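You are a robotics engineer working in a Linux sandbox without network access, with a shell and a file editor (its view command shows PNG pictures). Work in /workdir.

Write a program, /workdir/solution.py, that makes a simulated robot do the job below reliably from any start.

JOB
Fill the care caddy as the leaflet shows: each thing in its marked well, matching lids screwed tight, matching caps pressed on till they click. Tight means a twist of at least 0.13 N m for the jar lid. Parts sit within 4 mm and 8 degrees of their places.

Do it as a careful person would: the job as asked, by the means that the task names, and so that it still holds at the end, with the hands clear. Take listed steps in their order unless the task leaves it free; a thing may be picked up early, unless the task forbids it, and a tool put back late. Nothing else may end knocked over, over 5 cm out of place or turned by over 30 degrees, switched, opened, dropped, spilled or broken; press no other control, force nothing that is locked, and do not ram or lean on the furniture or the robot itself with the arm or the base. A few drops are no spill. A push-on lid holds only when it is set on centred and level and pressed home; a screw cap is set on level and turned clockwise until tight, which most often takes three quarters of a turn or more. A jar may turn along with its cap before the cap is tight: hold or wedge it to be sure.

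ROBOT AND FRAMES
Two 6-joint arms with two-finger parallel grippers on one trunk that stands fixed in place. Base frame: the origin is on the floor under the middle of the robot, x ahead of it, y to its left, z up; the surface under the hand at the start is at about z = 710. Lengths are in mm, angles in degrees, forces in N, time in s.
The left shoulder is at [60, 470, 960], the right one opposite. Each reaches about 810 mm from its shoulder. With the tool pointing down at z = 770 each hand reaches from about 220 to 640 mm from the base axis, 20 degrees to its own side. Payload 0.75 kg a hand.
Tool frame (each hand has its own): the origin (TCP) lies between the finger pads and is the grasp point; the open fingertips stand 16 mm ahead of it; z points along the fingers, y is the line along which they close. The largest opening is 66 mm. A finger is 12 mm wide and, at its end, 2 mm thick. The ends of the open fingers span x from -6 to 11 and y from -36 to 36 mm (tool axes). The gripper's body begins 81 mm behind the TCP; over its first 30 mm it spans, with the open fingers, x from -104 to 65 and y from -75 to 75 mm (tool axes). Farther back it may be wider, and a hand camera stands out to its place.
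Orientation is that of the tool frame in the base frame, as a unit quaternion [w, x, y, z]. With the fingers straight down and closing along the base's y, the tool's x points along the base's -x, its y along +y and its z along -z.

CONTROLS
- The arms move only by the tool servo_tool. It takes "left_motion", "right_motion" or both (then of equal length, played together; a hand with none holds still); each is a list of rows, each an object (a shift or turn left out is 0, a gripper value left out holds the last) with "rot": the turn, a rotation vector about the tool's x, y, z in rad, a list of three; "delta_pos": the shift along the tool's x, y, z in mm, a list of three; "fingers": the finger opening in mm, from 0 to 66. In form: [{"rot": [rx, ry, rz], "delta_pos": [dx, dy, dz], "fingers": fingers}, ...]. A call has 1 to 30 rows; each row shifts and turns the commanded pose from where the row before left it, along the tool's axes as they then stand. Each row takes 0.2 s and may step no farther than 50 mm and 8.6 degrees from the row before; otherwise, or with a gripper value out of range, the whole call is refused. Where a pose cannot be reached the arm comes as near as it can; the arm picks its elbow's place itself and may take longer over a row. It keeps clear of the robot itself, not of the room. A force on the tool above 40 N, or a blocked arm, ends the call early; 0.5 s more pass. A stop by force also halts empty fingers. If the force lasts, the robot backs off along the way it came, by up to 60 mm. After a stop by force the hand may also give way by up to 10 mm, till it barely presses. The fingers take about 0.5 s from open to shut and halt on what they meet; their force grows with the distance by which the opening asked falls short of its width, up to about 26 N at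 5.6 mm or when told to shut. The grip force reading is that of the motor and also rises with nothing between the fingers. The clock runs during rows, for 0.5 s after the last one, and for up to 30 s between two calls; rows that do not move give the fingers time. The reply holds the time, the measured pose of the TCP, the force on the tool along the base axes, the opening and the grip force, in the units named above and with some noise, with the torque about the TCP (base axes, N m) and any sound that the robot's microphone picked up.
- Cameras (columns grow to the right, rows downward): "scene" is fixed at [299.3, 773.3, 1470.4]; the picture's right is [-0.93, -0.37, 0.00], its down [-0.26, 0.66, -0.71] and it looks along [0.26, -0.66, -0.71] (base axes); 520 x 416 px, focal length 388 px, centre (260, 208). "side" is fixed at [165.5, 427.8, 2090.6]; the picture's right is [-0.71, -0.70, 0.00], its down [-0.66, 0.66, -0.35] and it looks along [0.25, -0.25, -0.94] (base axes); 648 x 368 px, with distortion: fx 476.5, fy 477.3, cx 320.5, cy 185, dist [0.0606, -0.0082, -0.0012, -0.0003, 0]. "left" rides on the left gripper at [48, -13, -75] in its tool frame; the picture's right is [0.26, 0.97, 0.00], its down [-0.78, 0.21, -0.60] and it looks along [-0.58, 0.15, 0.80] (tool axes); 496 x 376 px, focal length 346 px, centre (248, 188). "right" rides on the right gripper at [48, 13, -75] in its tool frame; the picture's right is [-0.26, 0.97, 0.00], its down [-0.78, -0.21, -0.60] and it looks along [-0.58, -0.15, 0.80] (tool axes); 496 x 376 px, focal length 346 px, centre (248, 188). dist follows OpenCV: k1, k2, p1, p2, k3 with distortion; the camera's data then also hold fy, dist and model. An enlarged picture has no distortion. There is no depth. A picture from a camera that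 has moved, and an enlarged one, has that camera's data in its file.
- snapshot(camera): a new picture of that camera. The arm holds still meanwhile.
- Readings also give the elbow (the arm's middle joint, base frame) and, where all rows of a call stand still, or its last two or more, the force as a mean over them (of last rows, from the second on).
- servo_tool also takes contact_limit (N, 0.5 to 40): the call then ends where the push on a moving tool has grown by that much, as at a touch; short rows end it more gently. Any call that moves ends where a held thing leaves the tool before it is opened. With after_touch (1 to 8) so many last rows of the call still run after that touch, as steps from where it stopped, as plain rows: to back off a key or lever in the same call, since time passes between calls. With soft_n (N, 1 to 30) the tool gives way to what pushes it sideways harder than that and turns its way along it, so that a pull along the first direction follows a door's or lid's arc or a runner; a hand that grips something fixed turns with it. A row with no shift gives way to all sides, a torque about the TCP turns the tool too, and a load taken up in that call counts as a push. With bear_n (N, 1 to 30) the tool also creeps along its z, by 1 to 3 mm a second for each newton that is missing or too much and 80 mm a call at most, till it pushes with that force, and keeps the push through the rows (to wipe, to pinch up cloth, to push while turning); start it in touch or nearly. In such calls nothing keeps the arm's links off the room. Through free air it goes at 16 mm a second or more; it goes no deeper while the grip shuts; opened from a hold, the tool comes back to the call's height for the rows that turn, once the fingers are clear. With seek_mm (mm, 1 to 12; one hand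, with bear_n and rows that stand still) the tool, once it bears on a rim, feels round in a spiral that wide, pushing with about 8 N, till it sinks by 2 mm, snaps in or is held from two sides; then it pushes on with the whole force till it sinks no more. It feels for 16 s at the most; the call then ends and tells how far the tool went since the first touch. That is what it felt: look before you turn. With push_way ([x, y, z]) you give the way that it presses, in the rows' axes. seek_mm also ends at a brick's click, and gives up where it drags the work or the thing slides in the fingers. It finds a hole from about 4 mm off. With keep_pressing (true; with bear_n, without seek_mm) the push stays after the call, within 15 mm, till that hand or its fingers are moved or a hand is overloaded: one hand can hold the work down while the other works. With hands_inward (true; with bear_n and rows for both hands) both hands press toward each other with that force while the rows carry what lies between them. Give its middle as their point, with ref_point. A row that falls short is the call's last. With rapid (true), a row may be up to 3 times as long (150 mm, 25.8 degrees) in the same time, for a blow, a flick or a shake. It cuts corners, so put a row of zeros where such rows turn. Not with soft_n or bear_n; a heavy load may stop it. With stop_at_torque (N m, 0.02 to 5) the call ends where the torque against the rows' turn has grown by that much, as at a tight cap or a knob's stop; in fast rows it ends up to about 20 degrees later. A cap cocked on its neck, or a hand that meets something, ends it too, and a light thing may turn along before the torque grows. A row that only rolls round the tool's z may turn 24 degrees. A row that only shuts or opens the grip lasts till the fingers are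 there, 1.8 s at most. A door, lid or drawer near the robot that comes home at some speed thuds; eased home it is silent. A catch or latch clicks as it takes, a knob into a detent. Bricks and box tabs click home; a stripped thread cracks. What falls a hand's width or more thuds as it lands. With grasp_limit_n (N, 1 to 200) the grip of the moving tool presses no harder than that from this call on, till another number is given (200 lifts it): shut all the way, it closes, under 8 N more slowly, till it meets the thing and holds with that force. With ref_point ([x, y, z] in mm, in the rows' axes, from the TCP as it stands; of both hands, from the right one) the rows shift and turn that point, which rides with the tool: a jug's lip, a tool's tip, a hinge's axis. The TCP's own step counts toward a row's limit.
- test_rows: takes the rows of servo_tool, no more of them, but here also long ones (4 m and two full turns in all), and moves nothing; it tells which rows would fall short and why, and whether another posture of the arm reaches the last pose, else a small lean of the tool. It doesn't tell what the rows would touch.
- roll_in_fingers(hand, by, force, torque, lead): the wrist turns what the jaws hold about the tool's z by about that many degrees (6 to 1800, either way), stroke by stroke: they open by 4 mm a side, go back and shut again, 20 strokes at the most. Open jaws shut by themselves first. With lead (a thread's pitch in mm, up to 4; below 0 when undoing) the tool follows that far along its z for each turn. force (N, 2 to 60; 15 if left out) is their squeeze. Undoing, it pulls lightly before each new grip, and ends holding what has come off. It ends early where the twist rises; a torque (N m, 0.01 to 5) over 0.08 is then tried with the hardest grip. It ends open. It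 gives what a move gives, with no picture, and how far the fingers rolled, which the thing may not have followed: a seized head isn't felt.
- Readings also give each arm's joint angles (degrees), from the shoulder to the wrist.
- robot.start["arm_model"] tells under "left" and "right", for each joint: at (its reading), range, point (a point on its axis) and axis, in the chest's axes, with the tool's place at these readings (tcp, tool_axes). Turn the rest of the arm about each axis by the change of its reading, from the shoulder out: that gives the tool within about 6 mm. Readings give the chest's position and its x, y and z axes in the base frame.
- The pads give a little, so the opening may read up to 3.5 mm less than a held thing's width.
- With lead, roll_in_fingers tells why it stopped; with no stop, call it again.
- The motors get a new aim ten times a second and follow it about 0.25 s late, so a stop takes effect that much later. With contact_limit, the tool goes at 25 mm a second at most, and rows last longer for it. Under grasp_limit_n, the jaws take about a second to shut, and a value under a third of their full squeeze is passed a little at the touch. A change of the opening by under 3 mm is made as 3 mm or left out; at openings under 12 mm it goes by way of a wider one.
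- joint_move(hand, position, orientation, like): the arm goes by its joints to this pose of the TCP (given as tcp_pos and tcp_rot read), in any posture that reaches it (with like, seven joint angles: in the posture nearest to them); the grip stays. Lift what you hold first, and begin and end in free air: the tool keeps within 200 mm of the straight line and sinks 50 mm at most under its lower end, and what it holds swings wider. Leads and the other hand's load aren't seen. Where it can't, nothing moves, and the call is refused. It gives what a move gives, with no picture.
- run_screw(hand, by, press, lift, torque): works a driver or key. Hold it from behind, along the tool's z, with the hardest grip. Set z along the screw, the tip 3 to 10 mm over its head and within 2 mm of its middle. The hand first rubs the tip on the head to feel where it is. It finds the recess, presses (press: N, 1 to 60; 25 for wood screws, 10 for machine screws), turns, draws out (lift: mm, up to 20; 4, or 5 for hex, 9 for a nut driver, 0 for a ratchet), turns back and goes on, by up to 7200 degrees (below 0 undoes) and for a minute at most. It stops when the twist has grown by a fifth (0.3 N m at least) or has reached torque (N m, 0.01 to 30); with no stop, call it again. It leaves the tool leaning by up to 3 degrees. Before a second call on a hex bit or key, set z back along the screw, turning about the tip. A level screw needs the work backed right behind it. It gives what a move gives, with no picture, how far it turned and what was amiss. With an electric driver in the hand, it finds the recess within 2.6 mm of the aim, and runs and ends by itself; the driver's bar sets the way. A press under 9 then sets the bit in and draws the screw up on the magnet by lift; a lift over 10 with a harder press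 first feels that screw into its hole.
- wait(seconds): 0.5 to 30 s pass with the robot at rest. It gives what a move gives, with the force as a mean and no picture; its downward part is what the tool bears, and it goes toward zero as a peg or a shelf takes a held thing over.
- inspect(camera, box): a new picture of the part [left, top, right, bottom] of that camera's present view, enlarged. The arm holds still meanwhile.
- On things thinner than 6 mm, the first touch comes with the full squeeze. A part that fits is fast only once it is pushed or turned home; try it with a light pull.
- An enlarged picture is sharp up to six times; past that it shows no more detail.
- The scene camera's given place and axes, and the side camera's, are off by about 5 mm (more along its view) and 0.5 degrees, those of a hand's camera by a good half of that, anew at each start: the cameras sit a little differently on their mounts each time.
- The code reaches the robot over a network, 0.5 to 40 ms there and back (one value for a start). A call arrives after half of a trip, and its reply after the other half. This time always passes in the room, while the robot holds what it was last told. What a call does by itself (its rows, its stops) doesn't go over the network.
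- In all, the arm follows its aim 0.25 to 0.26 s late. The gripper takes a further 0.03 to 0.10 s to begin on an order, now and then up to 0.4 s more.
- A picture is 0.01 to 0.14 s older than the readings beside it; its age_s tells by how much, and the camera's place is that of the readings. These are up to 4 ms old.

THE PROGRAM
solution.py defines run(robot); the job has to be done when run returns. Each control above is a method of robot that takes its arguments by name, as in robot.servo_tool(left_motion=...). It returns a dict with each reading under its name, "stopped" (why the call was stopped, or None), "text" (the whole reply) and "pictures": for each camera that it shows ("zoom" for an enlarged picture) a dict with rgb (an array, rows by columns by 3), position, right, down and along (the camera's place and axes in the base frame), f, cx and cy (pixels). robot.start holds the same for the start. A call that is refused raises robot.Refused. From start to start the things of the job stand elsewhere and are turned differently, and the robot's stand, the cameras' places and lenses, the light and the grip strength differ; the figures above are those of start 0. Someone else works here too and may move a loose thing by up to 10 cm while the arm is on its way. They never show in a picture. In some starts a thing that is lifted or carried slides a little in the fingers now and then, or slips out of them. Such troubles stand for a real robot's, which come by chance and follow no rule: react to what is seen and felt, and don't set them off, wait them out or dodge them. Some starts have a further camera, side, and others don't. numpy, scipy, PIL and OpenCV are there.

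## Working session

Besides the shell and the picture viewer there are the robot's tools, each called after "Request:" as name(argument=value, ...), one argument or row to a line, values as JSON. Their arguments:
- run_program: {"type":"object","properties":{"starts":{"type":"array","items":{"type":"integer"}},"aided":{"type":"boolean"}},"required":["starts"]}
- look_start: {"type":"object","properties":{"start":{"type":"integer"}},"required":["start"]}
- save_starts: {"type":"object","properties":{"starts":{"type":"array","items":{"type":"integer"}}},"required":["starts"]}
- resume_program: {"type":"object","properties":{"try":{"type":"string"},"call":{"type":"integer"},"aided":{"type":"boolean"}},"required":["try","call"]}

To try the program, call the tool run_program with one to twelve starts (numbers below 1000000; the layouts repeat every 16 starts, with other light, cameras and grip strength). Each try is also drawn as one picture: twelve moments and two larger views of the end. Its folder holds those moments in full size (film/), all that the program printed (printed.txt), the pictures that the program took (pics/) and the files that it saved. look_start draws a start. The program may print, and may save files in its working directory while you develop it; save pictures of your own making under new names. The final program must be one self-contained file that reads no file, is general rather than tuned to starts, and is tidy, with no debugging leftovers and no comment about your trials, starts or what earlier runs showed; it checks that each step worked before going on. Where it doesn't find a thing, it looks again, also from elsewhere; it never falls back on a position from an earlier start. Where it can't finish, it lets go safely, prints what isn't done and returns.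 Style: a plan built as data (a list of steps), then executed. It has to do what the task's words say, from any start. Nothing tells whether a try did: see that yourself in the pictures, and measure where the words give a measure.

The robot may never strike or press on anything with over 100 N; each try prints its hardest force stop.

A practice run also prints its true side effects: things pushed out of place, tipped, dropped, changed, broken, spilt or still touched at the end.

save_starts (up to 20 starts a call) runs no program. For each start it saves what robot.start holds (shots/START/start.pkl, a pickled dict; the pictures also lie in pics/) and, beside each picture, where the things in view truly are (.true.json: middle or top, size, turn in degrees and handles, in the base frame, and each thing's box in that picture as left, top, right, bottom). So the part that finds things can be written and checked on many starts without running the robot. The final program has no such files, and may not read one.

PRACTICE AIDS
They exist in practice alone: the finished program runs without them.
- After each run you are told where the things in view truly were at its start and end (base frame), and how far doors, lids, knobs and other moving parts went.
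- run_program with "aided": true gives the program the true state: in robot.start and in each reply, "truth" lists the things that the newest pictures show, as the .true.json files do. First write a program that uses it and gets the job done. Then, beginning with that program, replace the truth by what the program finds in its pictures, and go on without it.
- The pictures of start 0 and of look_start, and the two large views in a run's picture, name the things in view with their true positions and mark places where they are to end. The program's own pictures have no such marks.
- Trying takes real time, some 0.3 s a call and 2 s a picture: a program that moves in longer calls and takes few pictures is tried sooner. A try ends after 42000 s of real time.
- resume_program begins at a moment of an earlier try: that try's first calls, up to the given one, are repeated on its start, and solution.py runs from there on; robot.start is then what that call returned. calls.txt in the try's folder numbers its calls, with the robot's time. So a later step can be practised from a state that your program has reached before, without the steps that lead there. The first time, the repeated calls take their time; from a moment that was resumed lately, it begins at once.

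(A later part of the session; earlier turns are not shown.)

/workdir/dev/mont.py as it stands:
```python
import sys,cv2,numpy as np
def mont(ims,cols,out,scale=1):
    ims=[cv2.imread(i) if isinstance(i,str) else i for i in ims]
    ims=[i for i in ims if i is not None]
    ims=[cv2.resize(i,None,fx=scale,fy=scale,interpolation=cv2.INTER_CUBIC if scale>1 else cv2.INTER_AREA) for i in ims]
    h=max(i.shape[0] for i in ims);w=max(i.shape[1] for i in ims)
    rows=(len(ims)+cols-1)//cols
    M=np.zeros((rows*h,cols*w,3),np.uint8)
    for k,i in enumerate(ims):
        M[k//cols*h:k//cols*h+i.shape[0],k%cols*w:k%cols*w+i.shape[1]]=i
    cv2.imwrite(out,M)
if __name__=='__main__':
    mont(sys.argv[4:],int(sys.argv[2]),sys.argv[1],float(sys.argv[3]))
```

View /workdir/v/a.png

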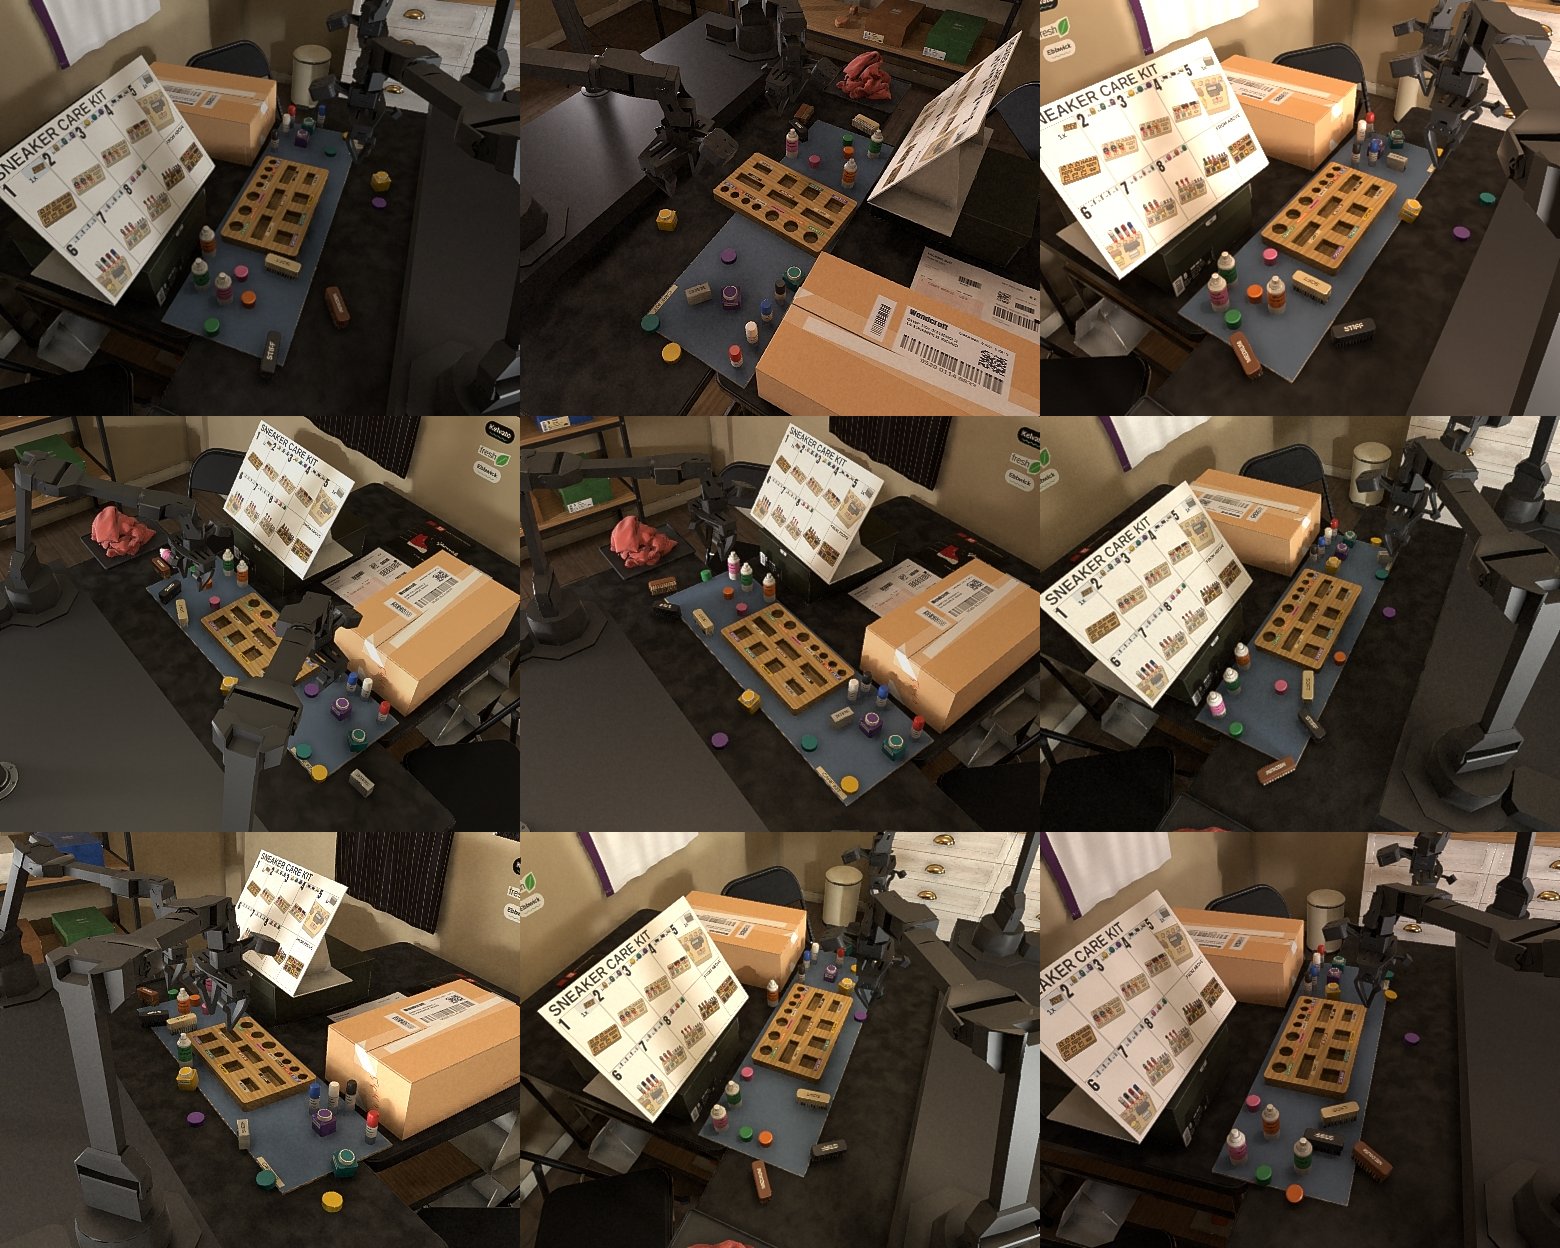

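View /workdir/v/b.png

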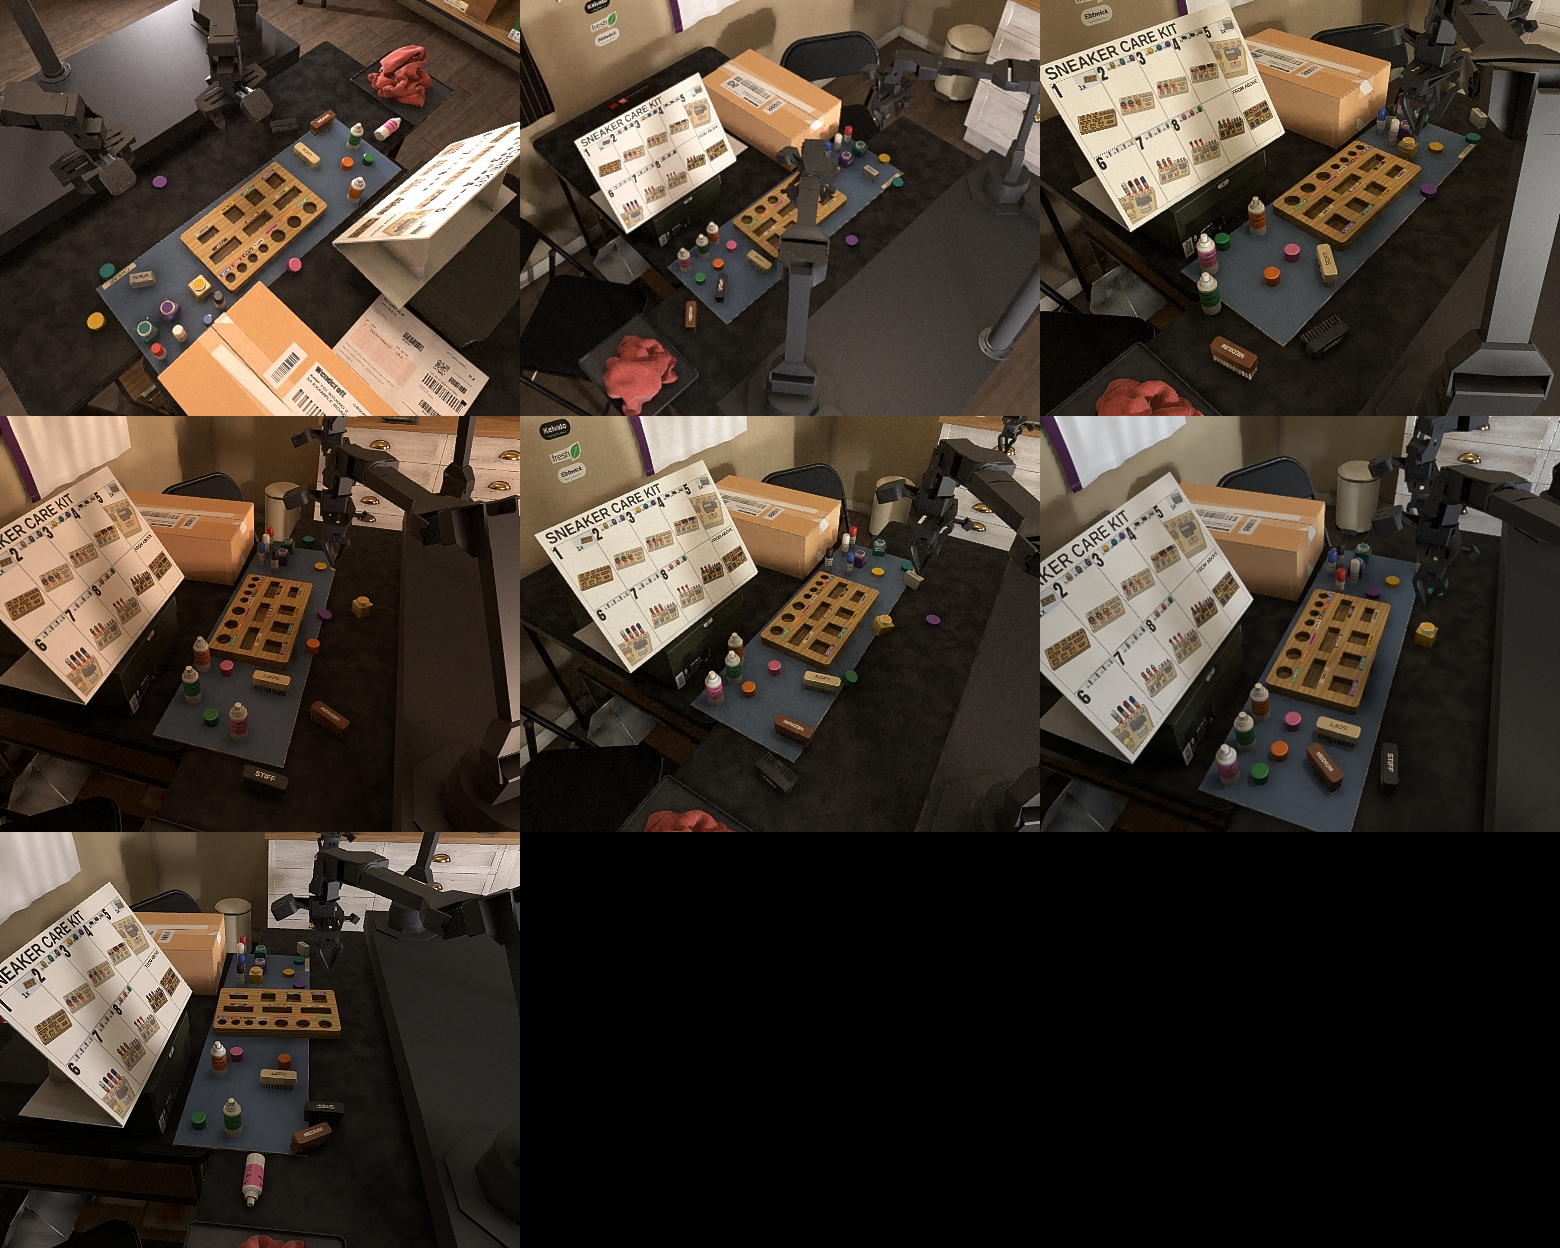

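View /workdir/v/c.png

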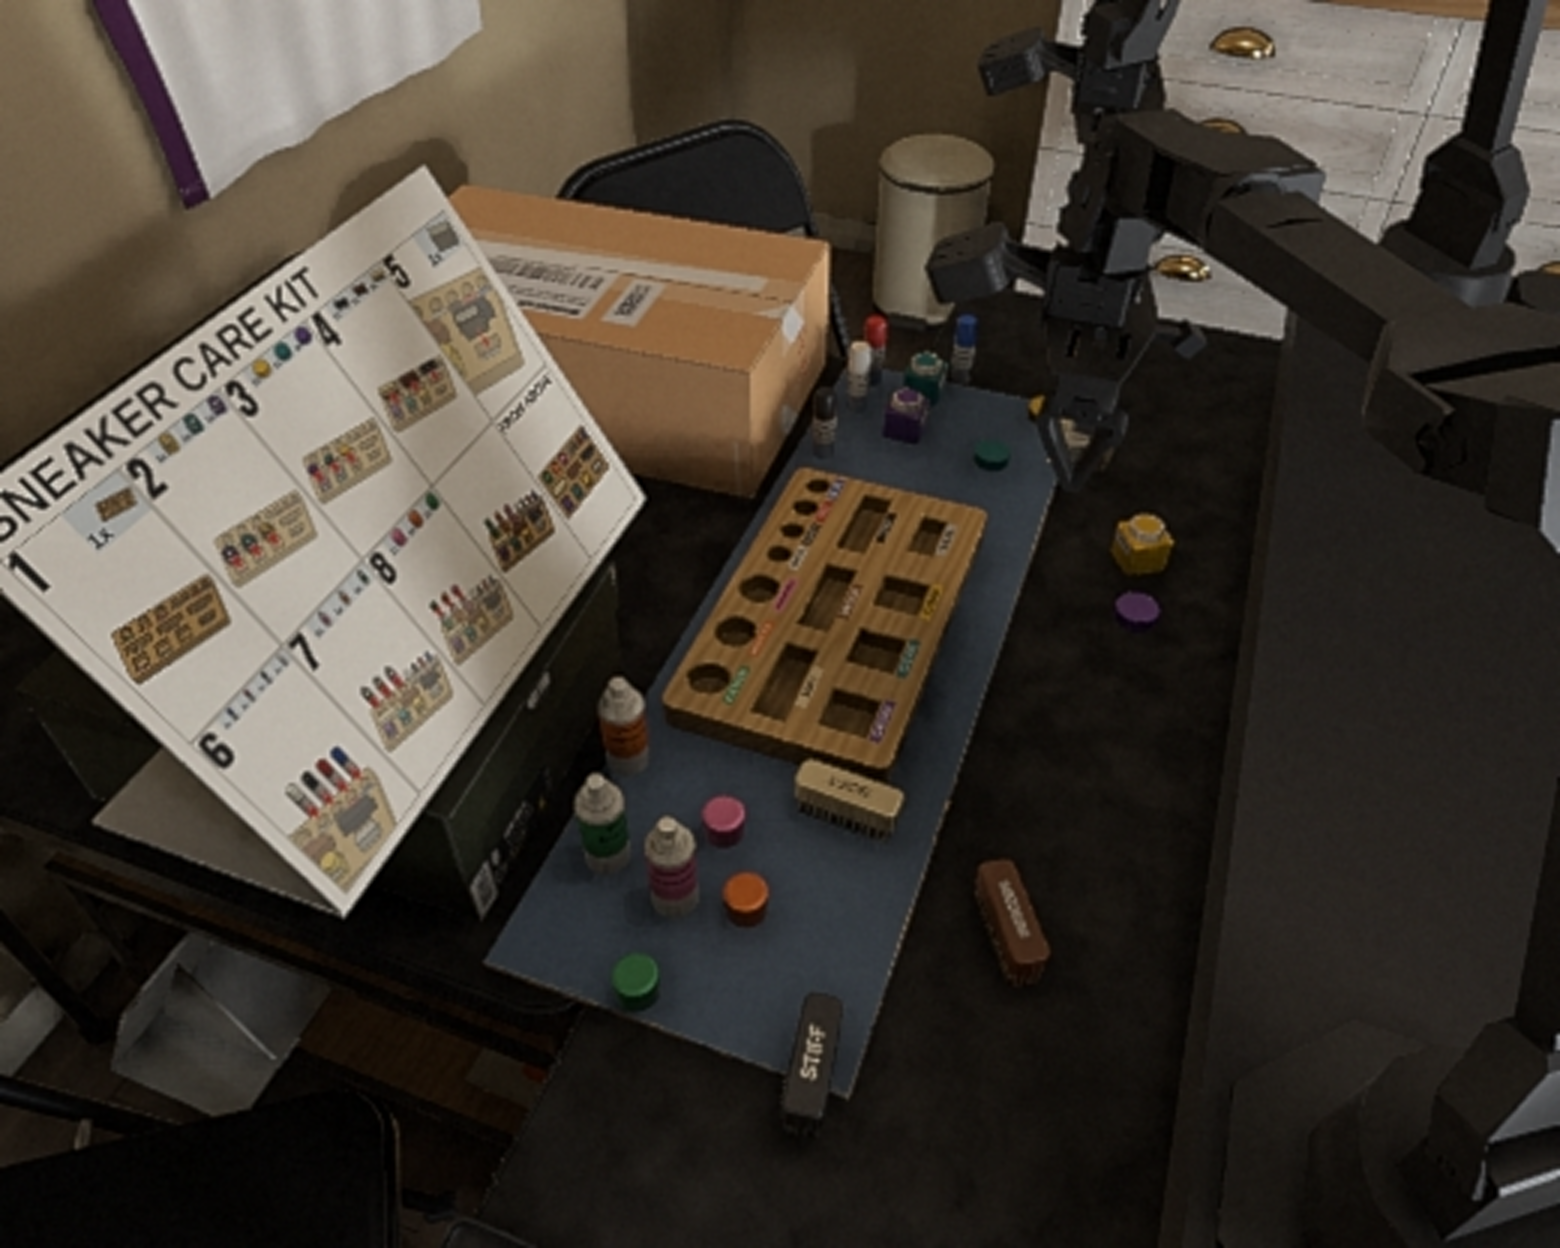

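```bash
cd /workdir; cat > dev/tt.py <<'E'
import json,glob,sys,pickle
def truth(s):
    out={}
    for f in sorted(glob.glob(f'shots/{s}/pics/*.true.json')):
        for t in json.load(open(f))['things']:
            out[(t['name'],tuple(t.get('centre',t.get('top'))))]=t
    return list(out.values())
if __name__=='__main__':
  for s in sys.argv[1:]:
    d=pickle.load(open(f'shots/{s}/start.pkl','rb'))
    print('---',s,list(d['pictures']),d['pictures']['scene']['position'],d['left_tcp_pos'],d['right_tcp_pos'],d['chest position'])
    print('; '.join(f"{t['name'].split()[0][:5]}{t['name'].split()[-1][:3]} {[int(c) for c in t['centre']]} y{t['yaw']:.0f}"+(f" T{t['tilt']}" if t['tilt'] else '') for t in sorted(truth(s),key=lambda t:t['name'])))
E
python3 dev/tt.py $(seq 0 15); python3 - <<'E'
import sys;sys.path.insert(0,'dev')
from tt import truth
print({(t['name'],tuple(t['size'])) for s in range(16) for t in truth(s)})
E
cat > solution.py <<'E'
import cv2, numpy as np
def run(robot):
    def save(n,r,c='zoom'):
        p=r['pictures'][c]; cv2.imwrite(n+'.png',p['rgb'][:,:,::-1]); print(n,{k:v for k,v in p.items() if k!='rgb'},p['rgb'].shape)
    boxes=[(0,5,220,240),(0,30,120,130),(60,30,180,130),(110,0,225,100),(0,120,120,230),(60,100,180,200),(120,70,230,180)]
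    for i,b in enumerate(boxes):
        r=robot.inspect(camera='scene',box=list(b)); save(f'z{i}',r)
    print(r['text'])
E
```

```text
--- 0 ['scene', 'right', 'left', 'side'] [ 299.3  773.3 1470.4] [340.1, 95.0, 991.5] [371.9, -189.4, 1018.0] [0.1, -0.2, 960.0]
carecad [514, 50, 730] y-90; cleanbot [594, 350, 763] y-90; creamjar [538, -250, 738] y-90; creamjar [538, -325, 738] y-90; creamjar [270, -138, 732] y-57; freshbot [532, 365, 763] y-152; mediubru [298, 307, 730] y123; paintdau [600, -275, 755] y-90; paintdau [607, -181, 755] y-156; paintdau [600, -330, 755] y-90; paintdau [509, -378, 749] y-8; protebot [620, 262, 763] y-124; softbru [437, 252, 736] y-3; spraycap [526, 441, 729] y-143; stiffbru [393, 456, 736] y-81; suedeera [349, -260, 733] y-147 T8
--- 1 ['scene', 'right', 'left', 'side'] [ 818.9 -632.3 1535.8] [407.7, 85.5, 956.7] [393.1, -271.2, 998.6] [0.1, 0.1, 960.1]
carecad [461, -13, 730] y175; cleanbot [591, 291, 763] y68; creamjar [509, -322, 738] y-143; creamjar [602, -209, 738] y83; creamjar [239, -225, 732] y-66; freshbot [381, 167, 763] y-173; mediubru [320, 354, 723] y97 T90; paintdau [600, -375, 755] y-90; paintdau [600, -265, 755] y-90; paintdau [600, -430, 755] y-90; paintdau [600, -320, 755] y-90; protebot [576, 141, 763] y39; softbru [515, 408, 723] y-13 T90; spraycap [502, 300, 729] y58; stiffbru [354, 257, 734] y-31 T7; suedeera [443, -352, 735] y53
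--- 2 ['scene', 'right', 'left', 'side'] [ 157.2  715.4 1448.9] [272.6, 97.6, 1054.3] [416.1, -279.8, 975.7] [-0.0, 0.1, 959.8]
carecad [514, 0, 730] y-90; cleanbot [594, 300, 763] y-90; creamjar [538, -300, 738] y-90; creamjar [508, -376, 738] y-143; creamjar [355, -102, 736] y-177 T13; freshbot [574, 352, 763] y-172; mediubru [457, 419, 735] y-27 T11; paintdau [600, -325, 755] y-90; paintdau [562, -215, 755] y-179; paintdau [600, -380, 755] y-90; paintdau [524, -247, 755] y20; protebot [476, 297, 763] y-121; softbru [437, 230, 736] y0; spraycap [527, 370, 729] y-90; stiffbru [319, 275, 730] y-133; suedeera [461, -270, 735] y180
--- 3 ['scene', 'right', 'left', 'side'] [ -78.9 -710.3 1834.3] [383.1, 163.6, 958.1] [402.8, -257.5, 983.2] [0.1, 0.2, 960.1]
carecad [514, 50, 730] y-90; cleanbot [617, 361, 763] y-65; creamjar [538, -250, 738] y-90; creamjar [507, -339, 738] y-118; creamjar [354, -25, 737] y-140 T10; freshbot [498, 535, 727] y-176 T90; mediubru [445, 491, 733] y89 T5; paintdau [617, -255, 755] y1; paintdau [600, -165, 755] y-90; paintdau [600, -330, 755] y-90; paintdau [600, -220, 755] y-90; protebot [622, 291, 763] y-83; softbru [392, 276, 736] y65; spraycap [527, 420, 729] y-90; stiffbru [411, 376, 736] y18; suedeera [439, -422, 729] y94
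--- 4 ['scene', 'right', 'left', 'side'] [ -44.1 -587.2 1728.3] [417.9, 295.6, 1031.5] [362.9, -666.6, 974.1] [-0.0, 0.0, 960.1]
carecad [514, 150, 730] y-90; cleanbot [594, 450, 763] y-90; creamjar [538, -150, 738] y-90; creamjar [538, -225, 738] y-90; creamjar [351, 74, 736] y11 T10; freshbot [594, 520, 763] y-90; mediubru [388, 605, 723] y164 T90; paintdau [556, -65, 755] y-104; paintdau [600, -65, 755] y-90; paintdau [600, -230, 755] y-90; paintdau [600, -120, 755] y-90; protebot [620, 369, 763] y104; softbru [398, 377, 736] y87; spraycap [520, 568, 727] y-31 T17; stiffbru [342, 487, 733] y123 T7; suedeera [494, -97, 735] y173
--- 5 ['scene', 'right', 'left', 'side'] [ 234.6  808.4 1571.4] [326.0, 137.2, 1052.3] [279.4, -71.2, 1051.6] [0.0, 0.0, 960.1]
carecad [514, 150, 730] y-90; cleanbot [594, 450, 763] y-90; creamjar [538, -150, 738] y-90; creamjar [538, -225, 738] y-90; creamjar [538, -75, 738] y-90; freshbot [594, 520, 763] y-90; mediubru [397, 587, 733] y51 T6; paintdau [600, -175, 755] y-90; paintdau [609, -76, 755] y-141; paintdau [600, -230, 755] y-90; paintdau [600, -120, 755] y-90; protebot [609, 375, 763] y114; softbru [421, 375, 736] y114; spraycap [527, 545, 729] y-22; stiffbru [371, 463, 736] y152; suedeera [395, -192, 735] y29
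--- 6 ['scene', 'right', 'left', 'side'] [  -36.9 -1045.3  1536.6] [346.3, 65.3, 965.9] [342.7, -239.9, 1024.3] [-0.1, 0.2, 960.0]
carecad [514, 0, 730] y-90; cleanbot [377, 68, 763] y178; creamjar [538, -300, 738] y-90; creamjar [504, -419, 737] y71 T14; creamjar [349, -7, 736] y-42 T9; freshbot [594, 370, 763] y-90; mediubru [414, 434, 734] y106 T6; paintdau [589, -261, 755] y95; paintdau [627, -274, 755] y88; paintdau [600, -380, 755] y-90; paintdau [550, -245, 755] y100; protebot [469, 290, 763] y-46; softbru [437, 230, 736] y0; spraycap [490, 427, 723] y52; stiffbru [382, 297, 736] y159; suedeera [372, -246, 735] y67
--- 7 ['scene', 'right', 'left', 'side'] [ 291.1  714.  1533.7] [342.5, 83.1, 999.7] [418.8, -309.9, 996.9] [0.2, 0.2, 960.1]
carecad [514, 0, 730] y-90; cleanbot [594, 300, 763] y-90; creamjar [520, -263, 738] y-2; creamjar [518, -427, 736] y-12 T10; creamjar [454, -219, 738] y-114; freshbot [594, 370, 763] y-90; mediubru [447, 458, 730] y-52; paintdau [600, -325, 755] y-90; paintdau [602, -198, 755] y-7; paintdau [511, -335, 755] y100; paintdau [611, -273, 755] y117; protebot [655, -83, 757] y180; softbru [412, 225, 736] y9; spraycap [527, 370, 729] y-90; stiffbru [336, 338, 733] y37 T5; suedeera [373, -372, 735] y-141
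--- 8 ['scene', 'right', 'left', 'side'] [ 361.2  816.5 1439.1] [395.8, 129.4, 959.8] [329.9, -125.4, 1038.4] [0.0, 0.1, 960.1]
carecad [514, 50, 730] y-90; cleanbot [466, 406, 763] y-24; creamjar [538, -250, 738] y-90; creamjar [538, -325, 738] y-90; creamjar [525, -168, 738] y111; freshbot [594, 420, 763] y-90; mediubru [339, 369, 733] y-29 T5; paintdau [600, -275, 755] y-90; paintdau [600, -165, 755] y-90; paintdau [600, -330, 755] y-90; paintdau [593, -201, 755] y-5; protebot [549, 347, 763] y-144; softbru [419, 274, 736] y-149; spraycap [532, 448, 729] y21; stiffbru [437, 350, 736] y0; suedeera [433, -380, 732] y-93 T8
--- 9 ['scene', 'right', 'left', 'side'] [ 880.  -195.8 1695.2] [373.2, 186.1, 989.3] [336.9, -104.4, 997.3] [-0.2, 0.2, 959.9]
carecad [495, 136, 730] y-88; cleanbot [490, 517, 763] y51; creamjar [534, -161, 738] y-157; creamjar [538, -225, 738] y-90; creamjar [538, -75, 738] y-90; freshbot [521, 642, 727] y180 T90; mediubru [382, 502, 736] y88; paintdau [600, -175, 755] y-90; paintdau [600, -65, 755] y-90; paintdau [600, -230, 755] y-90; paintdau [625, -114, 755] y24; protebot [609, 387, 763] y108; softbru [437, 380, 736] y0; spraycap [556, 507, 729] y163; stiffbru [312, 416, 723] y59 T90; suedeera [431, -164, 735] y58
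--- 10 ['scene', 'right', 'left', 'side'] [-269.4  857.1 2172.2] [333.7, 116.7, 1027.4] [388.8, -273.0, 1045.2] [-0.1, 0.0, 960.1]
carecad [514, 0, 730] y-90; cleanbot [594, 300, 763] y-90; creamjar [538, -300, 738] y-90; creamjar [538, -375, 738] y-90; creamjar [538, -225, 738] y-90; freshbot [594, 370, 763] y-90; mediubru [448, 470, 730] y-42; paintdau [600, -325, 755] y-90; paintdau [588, -219, 755] y122; paintdau [600, -380, 755] y-90; paintdau [600, -270, 755] y-90; protebot [607, 248, 763] y-97; softbru [441, 211, 736] y-176; spraycap [527, 370, 729] y-90; stiffbru [455, 350, 736] y-51; suedeera [436, -311, 735] y-2
--- 11 ['scene', 'right', 'left', 'side'] [  59.1  786.  1420.1] [332.6, 118.3, 1018.4] [327.7, -131.6, 1039.3] [-0.0, -0.1, 960.1]
carecad [514, 50, 730] y-90; cleanbot [525, 479, 757] y-159; creamjar [538, -250, 738] y-90; creamjar [538, -325, 738] y-90; creamjar [492, -179, 738] y-1; freshbot [594, 420, 763] y-90; mediubru [409, 533, 730] y10; paintdau [543, -191, 755] y-51; paintdau [588, -258, 755] y-177; paintdau [600, -330, 755] y-90; paintdau [600, -220, 755] y-90; protebot [594, 280, 763] y-90; softbru [410, 280, 736] y-41; spraycap [621, 359, 729] y-84; stiffbru [320, 403, 723] y-105 T90; suedeera [415, -454, 729] y141
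--- 12 ['scene', 'right', 'left', 'side'] [ 299.9  819.1 1407.7] [349.9, 43.9, 971.0] [392.1, -232.4, 1009.8] [0.0, -0.2, 959.9]
carecad [514, 0, 730] y-90; cleanbot [594, 300, 763] y-90; creamjar [538, -300, 738] y-90; creamjar [538, -375, 738] y-90; creamjar [269, -113, 732] y130; freshbot [468, 363, 763] y56; mediubru [300, 289, 730] y-28; paintdau [600, -325, 755] y-90; paintdau [549, -239, 755] y-30; paintdau [600, -380, 755] y-90; paintdau [600, -270, 755] y-90; protebot [607, 209, 763] y4; softbru [437, 230, 736] y0; spraycap [534, 348, 729] y52; stiffbru [390, 454, 730] y176; suedeera [378, -399, 735] y-70
--- 13 ['scene', 'right', 'left', 'side'] [ 219.8  814.9 1456.5] [334.3, 115.8, 1029.3] [316.9, -724.2, 985.0] [0.1, -0.0, 959.9]
carecad [564, 50, 730] y-90; cleanbot [644, 350, 763] y-90; creamjar [588, -250, 738] y-90; creamjar [557, -347, 738] y-159; creamjar [410, 5, 737] y-41 T13; freshbot [644, 420, 763] y-90; mediubru [449, 409, 736] y4; paintdau [650, -275, 755] y-90; paintdau [659, -172, 755] y-138; paintdau [650, -330, 755] y-90; paintdau [591, -179, 755] y-73; protebot [673, 300, 763] y167; softbru [456, 268, 736] y-165; spraycap [411, 213, 727] y-15 T21; stiffbru [434, 501, 723] y-11 T90; suedeera [407, -235, 733] y168 T10
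--- 14 ['scene', 'right', 'left', 'side'] [ 331.3  772.6 1464. ] [334.3, 112.6, 977.8] [389.1, -147.2, 966.5] [0.0, 0.1, 960.1]
carecad [514, 50, 730] y-90; cleanbot [594, 350, 763] y-90; creamjar [538, -250, 738] y-90; creamjar [538, -325, 738] y-90; creamjar [319, -53, 732] y-102; freshbot [594, 420, 763] y-90; mediubru [439, 358, 736] y143; paintdau [531, -199, 755] y159; paintdau [589, -263, 755] y-65; paintdau [555, -147, 755] y-25; paintdau [600, -220, 755] y-90; protebot [594, 280, 763] y-90; softbru [437, 280, 736] y0; spraycap [543, 403, 729] y-89; stiffbru [332, 318, 730] y101; suedeera [358, -336, 734] y31 T11
--- 15 ['scene', 'right', 'left', 'side'] [ 415.7  816.1 1387.5] [350.3, 40.1, 973.0] [350.5, -301.6, 1062.7] [0.0, -0.2, 960.1]
carecad [459, -94, 730] y4; cleanbot [520, 316, 763] y96; creamjar [531, -334, 738] y166; creamjar [538, -425, 738] y-90; creamjar [538, -275, 738] y-90; freshbot [466, 429, 727] y180 T90; mediubru [363, 333, 736] y-146 T10; paintdau [600, -375, 755] y-90; paintdau [582, -241, 755] y-176; paintdau [600, -430, 755] y-90; paintdau [587, -301, 755] y58; protebot [578, 150, 763] y-7; softbru [437, 180, 736] y0; spraycap [594, 307, 729] y-83; stiffbru [337, 264, 733] y5 T5; suedeera [392, -483, 732] y-62 T7
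{('cleaner bottle', (34.0, 34.0, 94.0)), ('cream jar', (40.0, 40.0, 45.0)), ('paint dauber', (23.0, 23.0, 78.0)), ('freshener bottle', (34.0, 34.0, 94.0)), ('medium sneaker brush', (82.0, 27.0, 40.0)), ('protector bottle', (34.0, 34.0, 94.0)), ('spray cap', (31.0, 31.0, 26.0)), ('stiff sneaker brush', (82.0, 27.0, 40.0)), ('care caddy', (336.0, 196.0, 28.0)), ('suede eraser', (52.0, 22.0, 38.0)), ('soft sneaker brush', (82.0, 27.0, 40.0))}
```

Request:
run_program(
  starts=[11],
  aided=true,
)

```text
start 11: the program ran to its end; ended at 0 s after 7 calls; force stops 0; side effects: none; picture: runs/002_start11/film.png
truly, at the start (base frame, mm): care caddy middle [514.0, 50.0, 730.0], turned -90.0 degrees; cleaner bottle middle [525.0, 479.0, 757.0], turned -159.0 degrees; protector bottle middle [594.0, 280.0, 763.0], turned -90.0 degrees; freshener bottle middle [594.0, 420.0, 763.0], turned -90.0 degrees; paint dauber middle [543.0, -191.0, 755.0], turned -51.0 degrees; paint dauber middle [588.0, -258.0, 755.0], turned -177.0 degrees; paint dauber middle [600.0, -330.0, 755.0], turned -90.0 degrees; paint dauber middle [600.0, -220.0, 755.0], turned -90.0 degrees; soft sneaker brush middle [410.0, 280.0, 736.0], turned -41.0 degrees; medium sneaker brush middle [409.0, 533.0, 730.0], turned 10.0 degrees; stiff sneaker brush middle [320.0, 403.0, 723.0], turned -105.0 degrees; cream jar middle [538.0, -250.0, 738.0], turned -90.0 degrees; cream jar middle [538.0, -325.0, 738.0], turned -90.0 degrees; cream jar middle [492.0, -179.0, 738.0], turned -1.0 degrees; suede eraser middle [415.0, -454.0, 729.0], turned 141.0 degrees; spray cap middle [621.0, 359.0, 729.0], turned -84.0 degrees
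truly, at the end (base frame, mm): care caddy middle [514.0, 50.0, 730.0], turned -90.0 degrees; cleaner bottle middle [525.0, 479.0, 757.0], turned -159.0 degrees; protector bottle middle [594.0, 280.0, 763.0], turned -90.0 degrees; freshener bottle middle [594.0, 420.0, 763.0], turned -90.0 degrees; paint dauber middle [543.0, -191.0, 755.0], turned -51.0 degrees; paint dauber middle [588.0, -258.0, 755.0], turned -177.0 degrees; paint dauber middle [600.0, -330.0, 755.0], turned -90.0 degrees; paint dauber middle [600.0, -220.0, 755.0], turned -90.0 degrees; soft sneaker brush middle [410.0, 280.0, 736.0], turned -41.0 degrees; medium sneaker brush middle [409.0, 533.0, 730.0], turned 10.0 degrees; stiff sneaker brush middle [320.0, 403.0, 723.0], turned -105.0 degrees; cream jar middle [538.0, -250.0, 738.0], turned -90.0 degrees; cream jar middle [538.0, -325.0, 738.0], turned -90.0 degrees; cream jar middle [492.0, -179.0, 738.0], turned -1.0 degrees; suede eraser middle [415.0, -454.0, 729.0], turned 141.0 degrees; spray cap middle [621.0, 359.0, 729.0], turned -84.0 degrees
z0 {'position': array([  59.1,  786. , 1420.1]), 'right': array([-0.7746, -0.6324,  0.    ]), 'down': array([-0.4171,  0.5109, -0.7517]), 'along': array([ 0.4754, -0.5823, -0.6595]), 'f': 827.9, 'cx': 460.3, 'cy': 359.4, 'age_s': 0.039} (416, 520, 3)
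z1 {'position': array([  59.1,  786. , 1420.1]), 'right': array([-0.7746, -0.6324,  0.    ]), 'down': array([-0.4171,  0.5109, -0.7517]), 'along': array([ 0.4754, -0.5823, -0.6595]), 'f': 1945.5, 'cx': 1081.6, 'cy': 740.5, 'age_s': 0.099} (416, 520, 3)
z2 {'position': array([  59.1,  786. , 1420.1]), 'right': array([-0.7746, -0.6324,  0.    ]), 'down': array([-0.4171,  0.5109, -0.7517]), 'along': array([ 0.4754, -0.5823, -0.6595]), 'f': 1945.5, 'cx': 842.4, 'cy': 740.5, 'age_s': 0.093} (416, 520, 3)
z3 {'position': array([  59.1,  786. , 1420.1]), 'right': array([-0.7746, -0.6324,  0.    ]), 'down': array([-0.4171,  0.5109, -0.7517]), 'along': array([ 0.4754, -0.5823, -0.6595]), 'f': 1945.5, 'cx': 644.8, 'cy': 865.3, 'age_s': 0.076} (416, 520, 3)
z4 {'position': array([  59.1,  786. , 1420.1]), 'right': array([-0.7746, -0.6324,  0.    ]), 'down': array([-0.4171,  0.5109, -0.7517]), 'along': array([ 0.4754, -0.5823, -0.6595]), 'f': 1768.6, 'cx': 983.3, 'cy': 332.8, 'age_s': 0.069} (416, 520, 3)
z5 {'position': array([  59.1,  786. , 1420.1]), 'right': array([-0.7746, -0.6324,  0.    ]), 'down': array([-0.4171,  0.5109, -0.7517]), 'along': array([ 0.4754, -0.5823, -0.6595]), 'f': 1945.5, 'cx': 842.4, 'cy': 449.3, 'age_s': 0.062} (416, 520, 3)
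z6 {'position': array([  59.1,  786. , 1420.1]), 'right': array([-0.7746, -0.6324,  0.    ]), 'down': array([-0.4171,  0.5109, -0.7517]), 'along': array([ 0.4754, -0.5823, -0.6595]), 'f': 1768.6, 'cx': 581.5, 'cy': 521.9, 'age_s': 0.055} (416, 520, 3)
3.78 times; it has an f, cx and cy of its own
```

```bash
cd /workdir; ls -R runs | head -60; cd runs/002_start11; python3 ../../dev/mont.py ../../v/a.png 2 1.6 z1.png z2.png z3.png z4.png;  python3 ../../dev/mont.py ../../v/b.png 2 1.6 z5.png z6.png
```

```text
runs:
002_start11

runs/002_start11:
calls.txt
film
film.png
pics
printed.txt
solution.py
z0.png
z1.png
z2.png
z3.png
z4.png
z5.png
z6.png

runs/002_start11/film:
00_0s.png
01_0s.png
02_0s.png
03_0s.png
04_0s.png
05_0s.png
06_0s.png
07_0s.png
08_0s.png
09_0s.png
10_0s.png
11_0s.png

runs/002_start11/pics:
000_left.json
000_left.png
000_right.json
000_right.png
000_scene.json
000_scene.png
000_side.json
000_side.png
001_zoom.json
001_zoom.png
002_zoom.json
002_zoom.png
003_zoom.json
003_zoom.png
004_zoom.json
004_zoom.png
005_zoom.json
005_zoom.png
006_zoom.json
006_zoom.png
007_zoom.json
007_zoom.png
```

View /workdir/v/a.png

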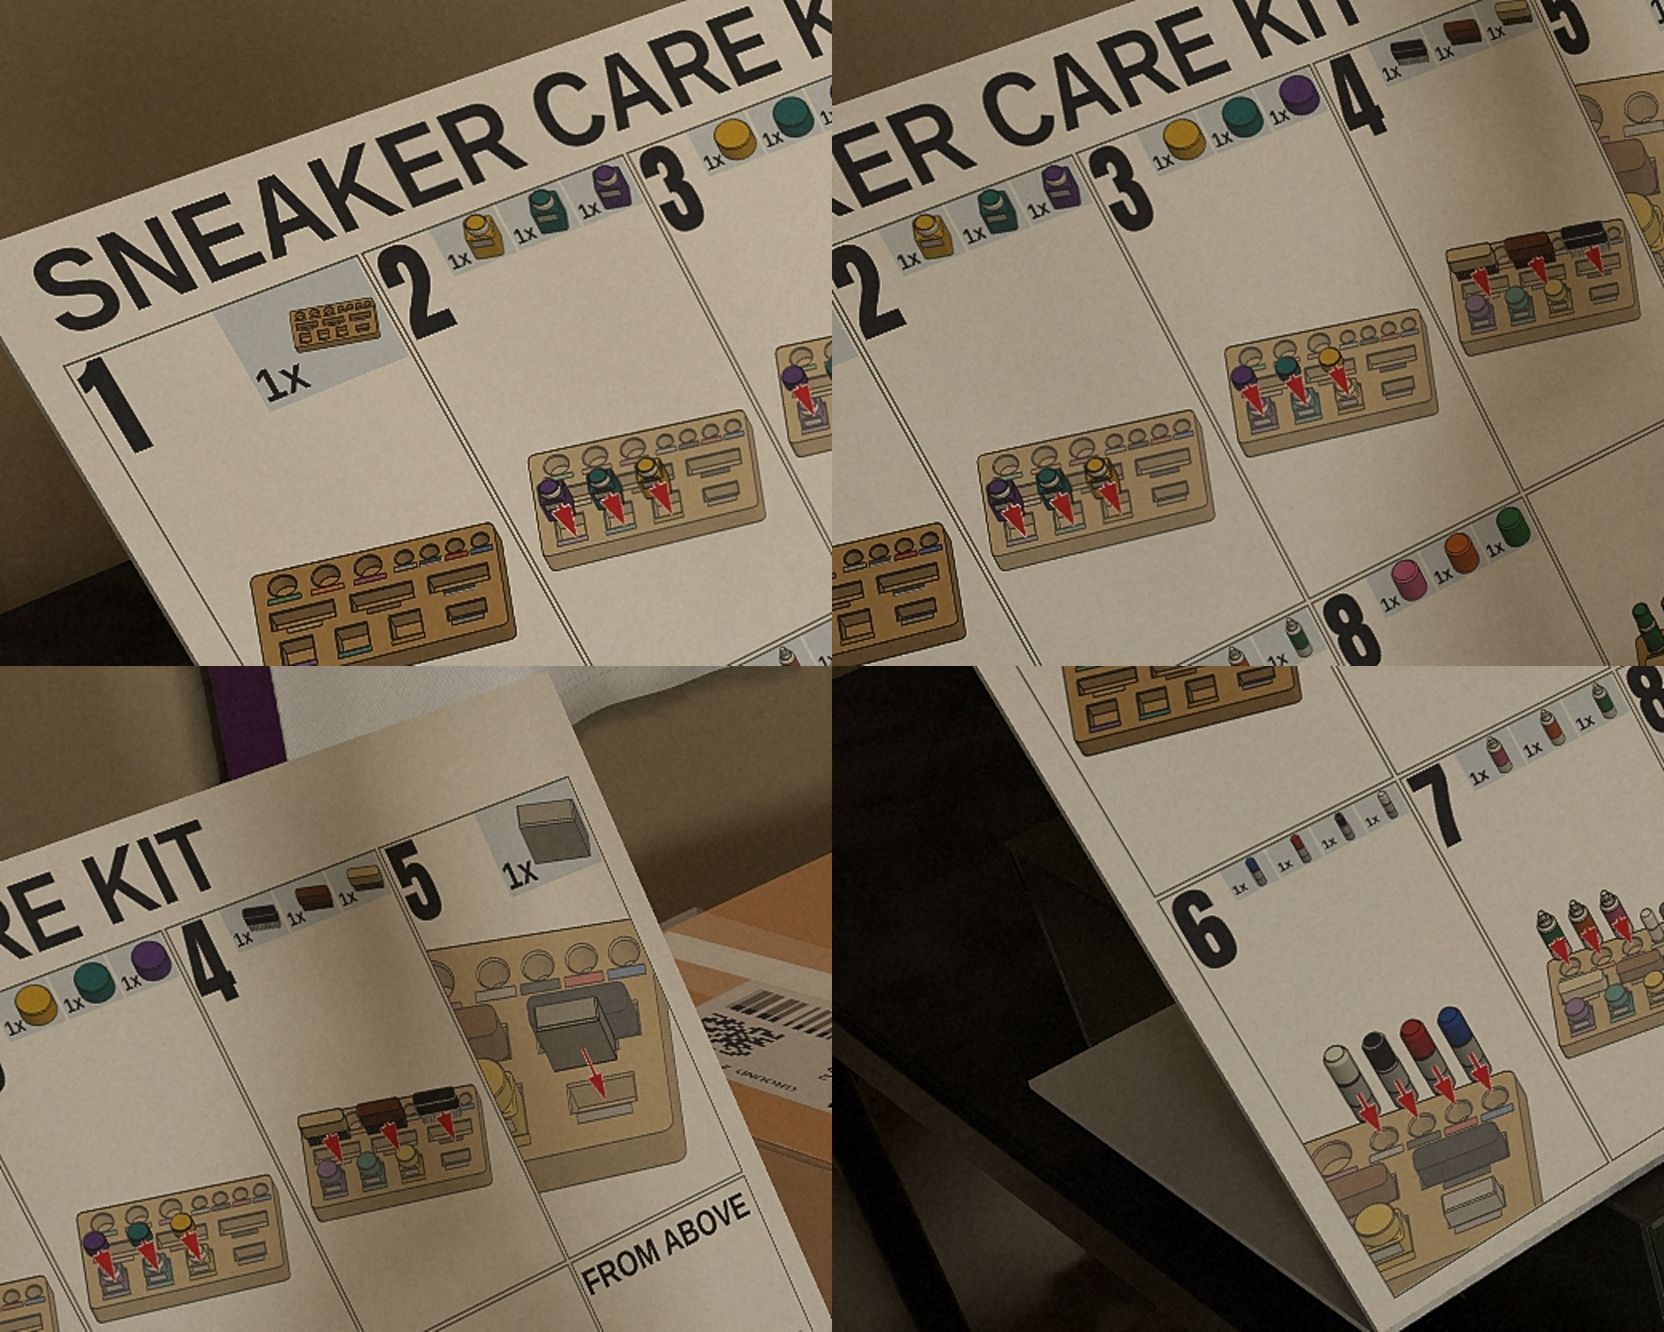

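View /workdir/runs/002_start11/film.png

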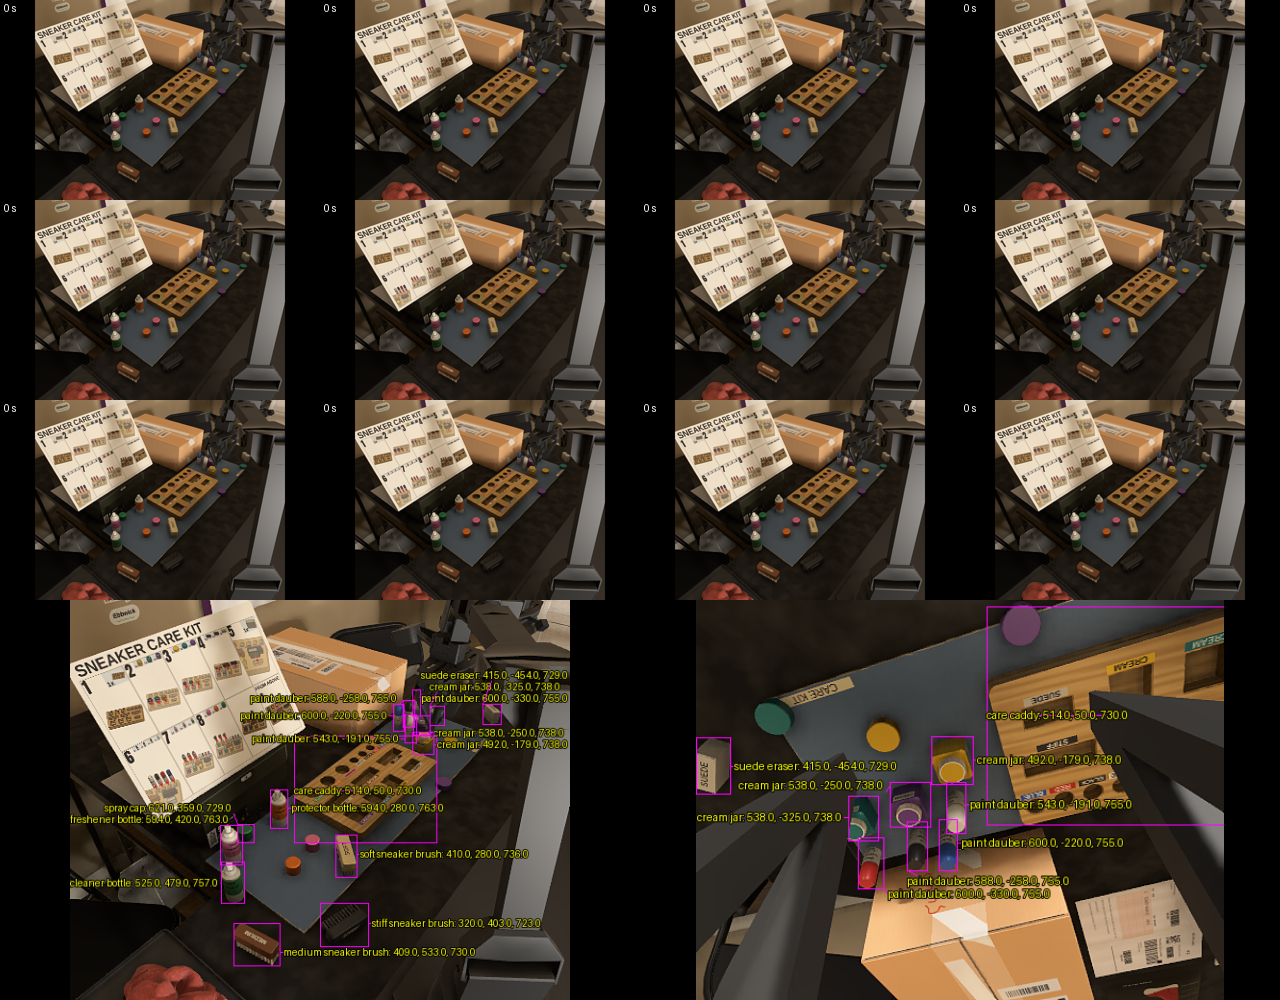

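View /workdir/v/b.png

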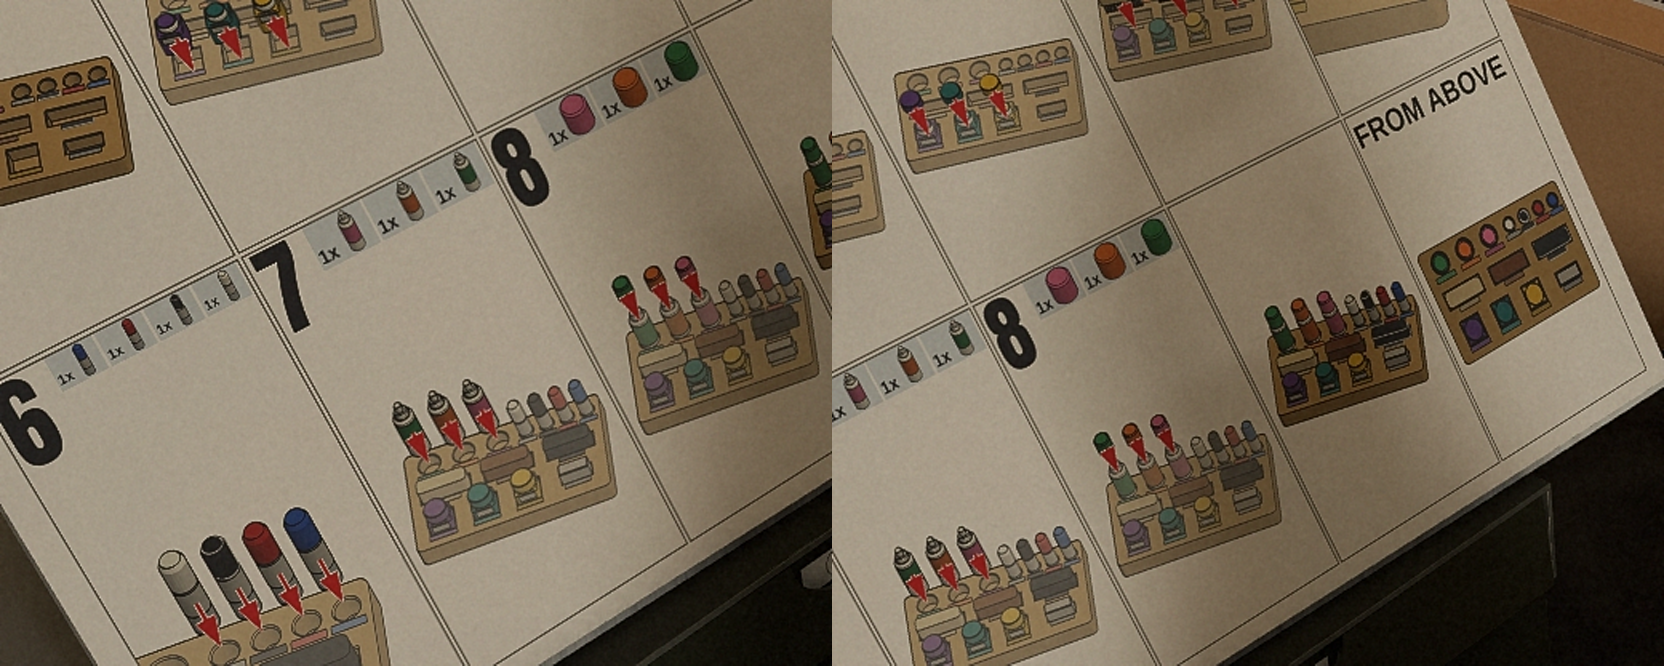

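```bash
cd /workdir; python3 dev/mont.py v/a.png 3 0.85 shots/{1,2,3,4,6,7,9,13,15}/pics/000_side.png; cat runs/002_start11/calls.txt | head -3
```

```text
1 0.1 s inspect
2 0.1 s inspect
3 0.2 s inspect
```

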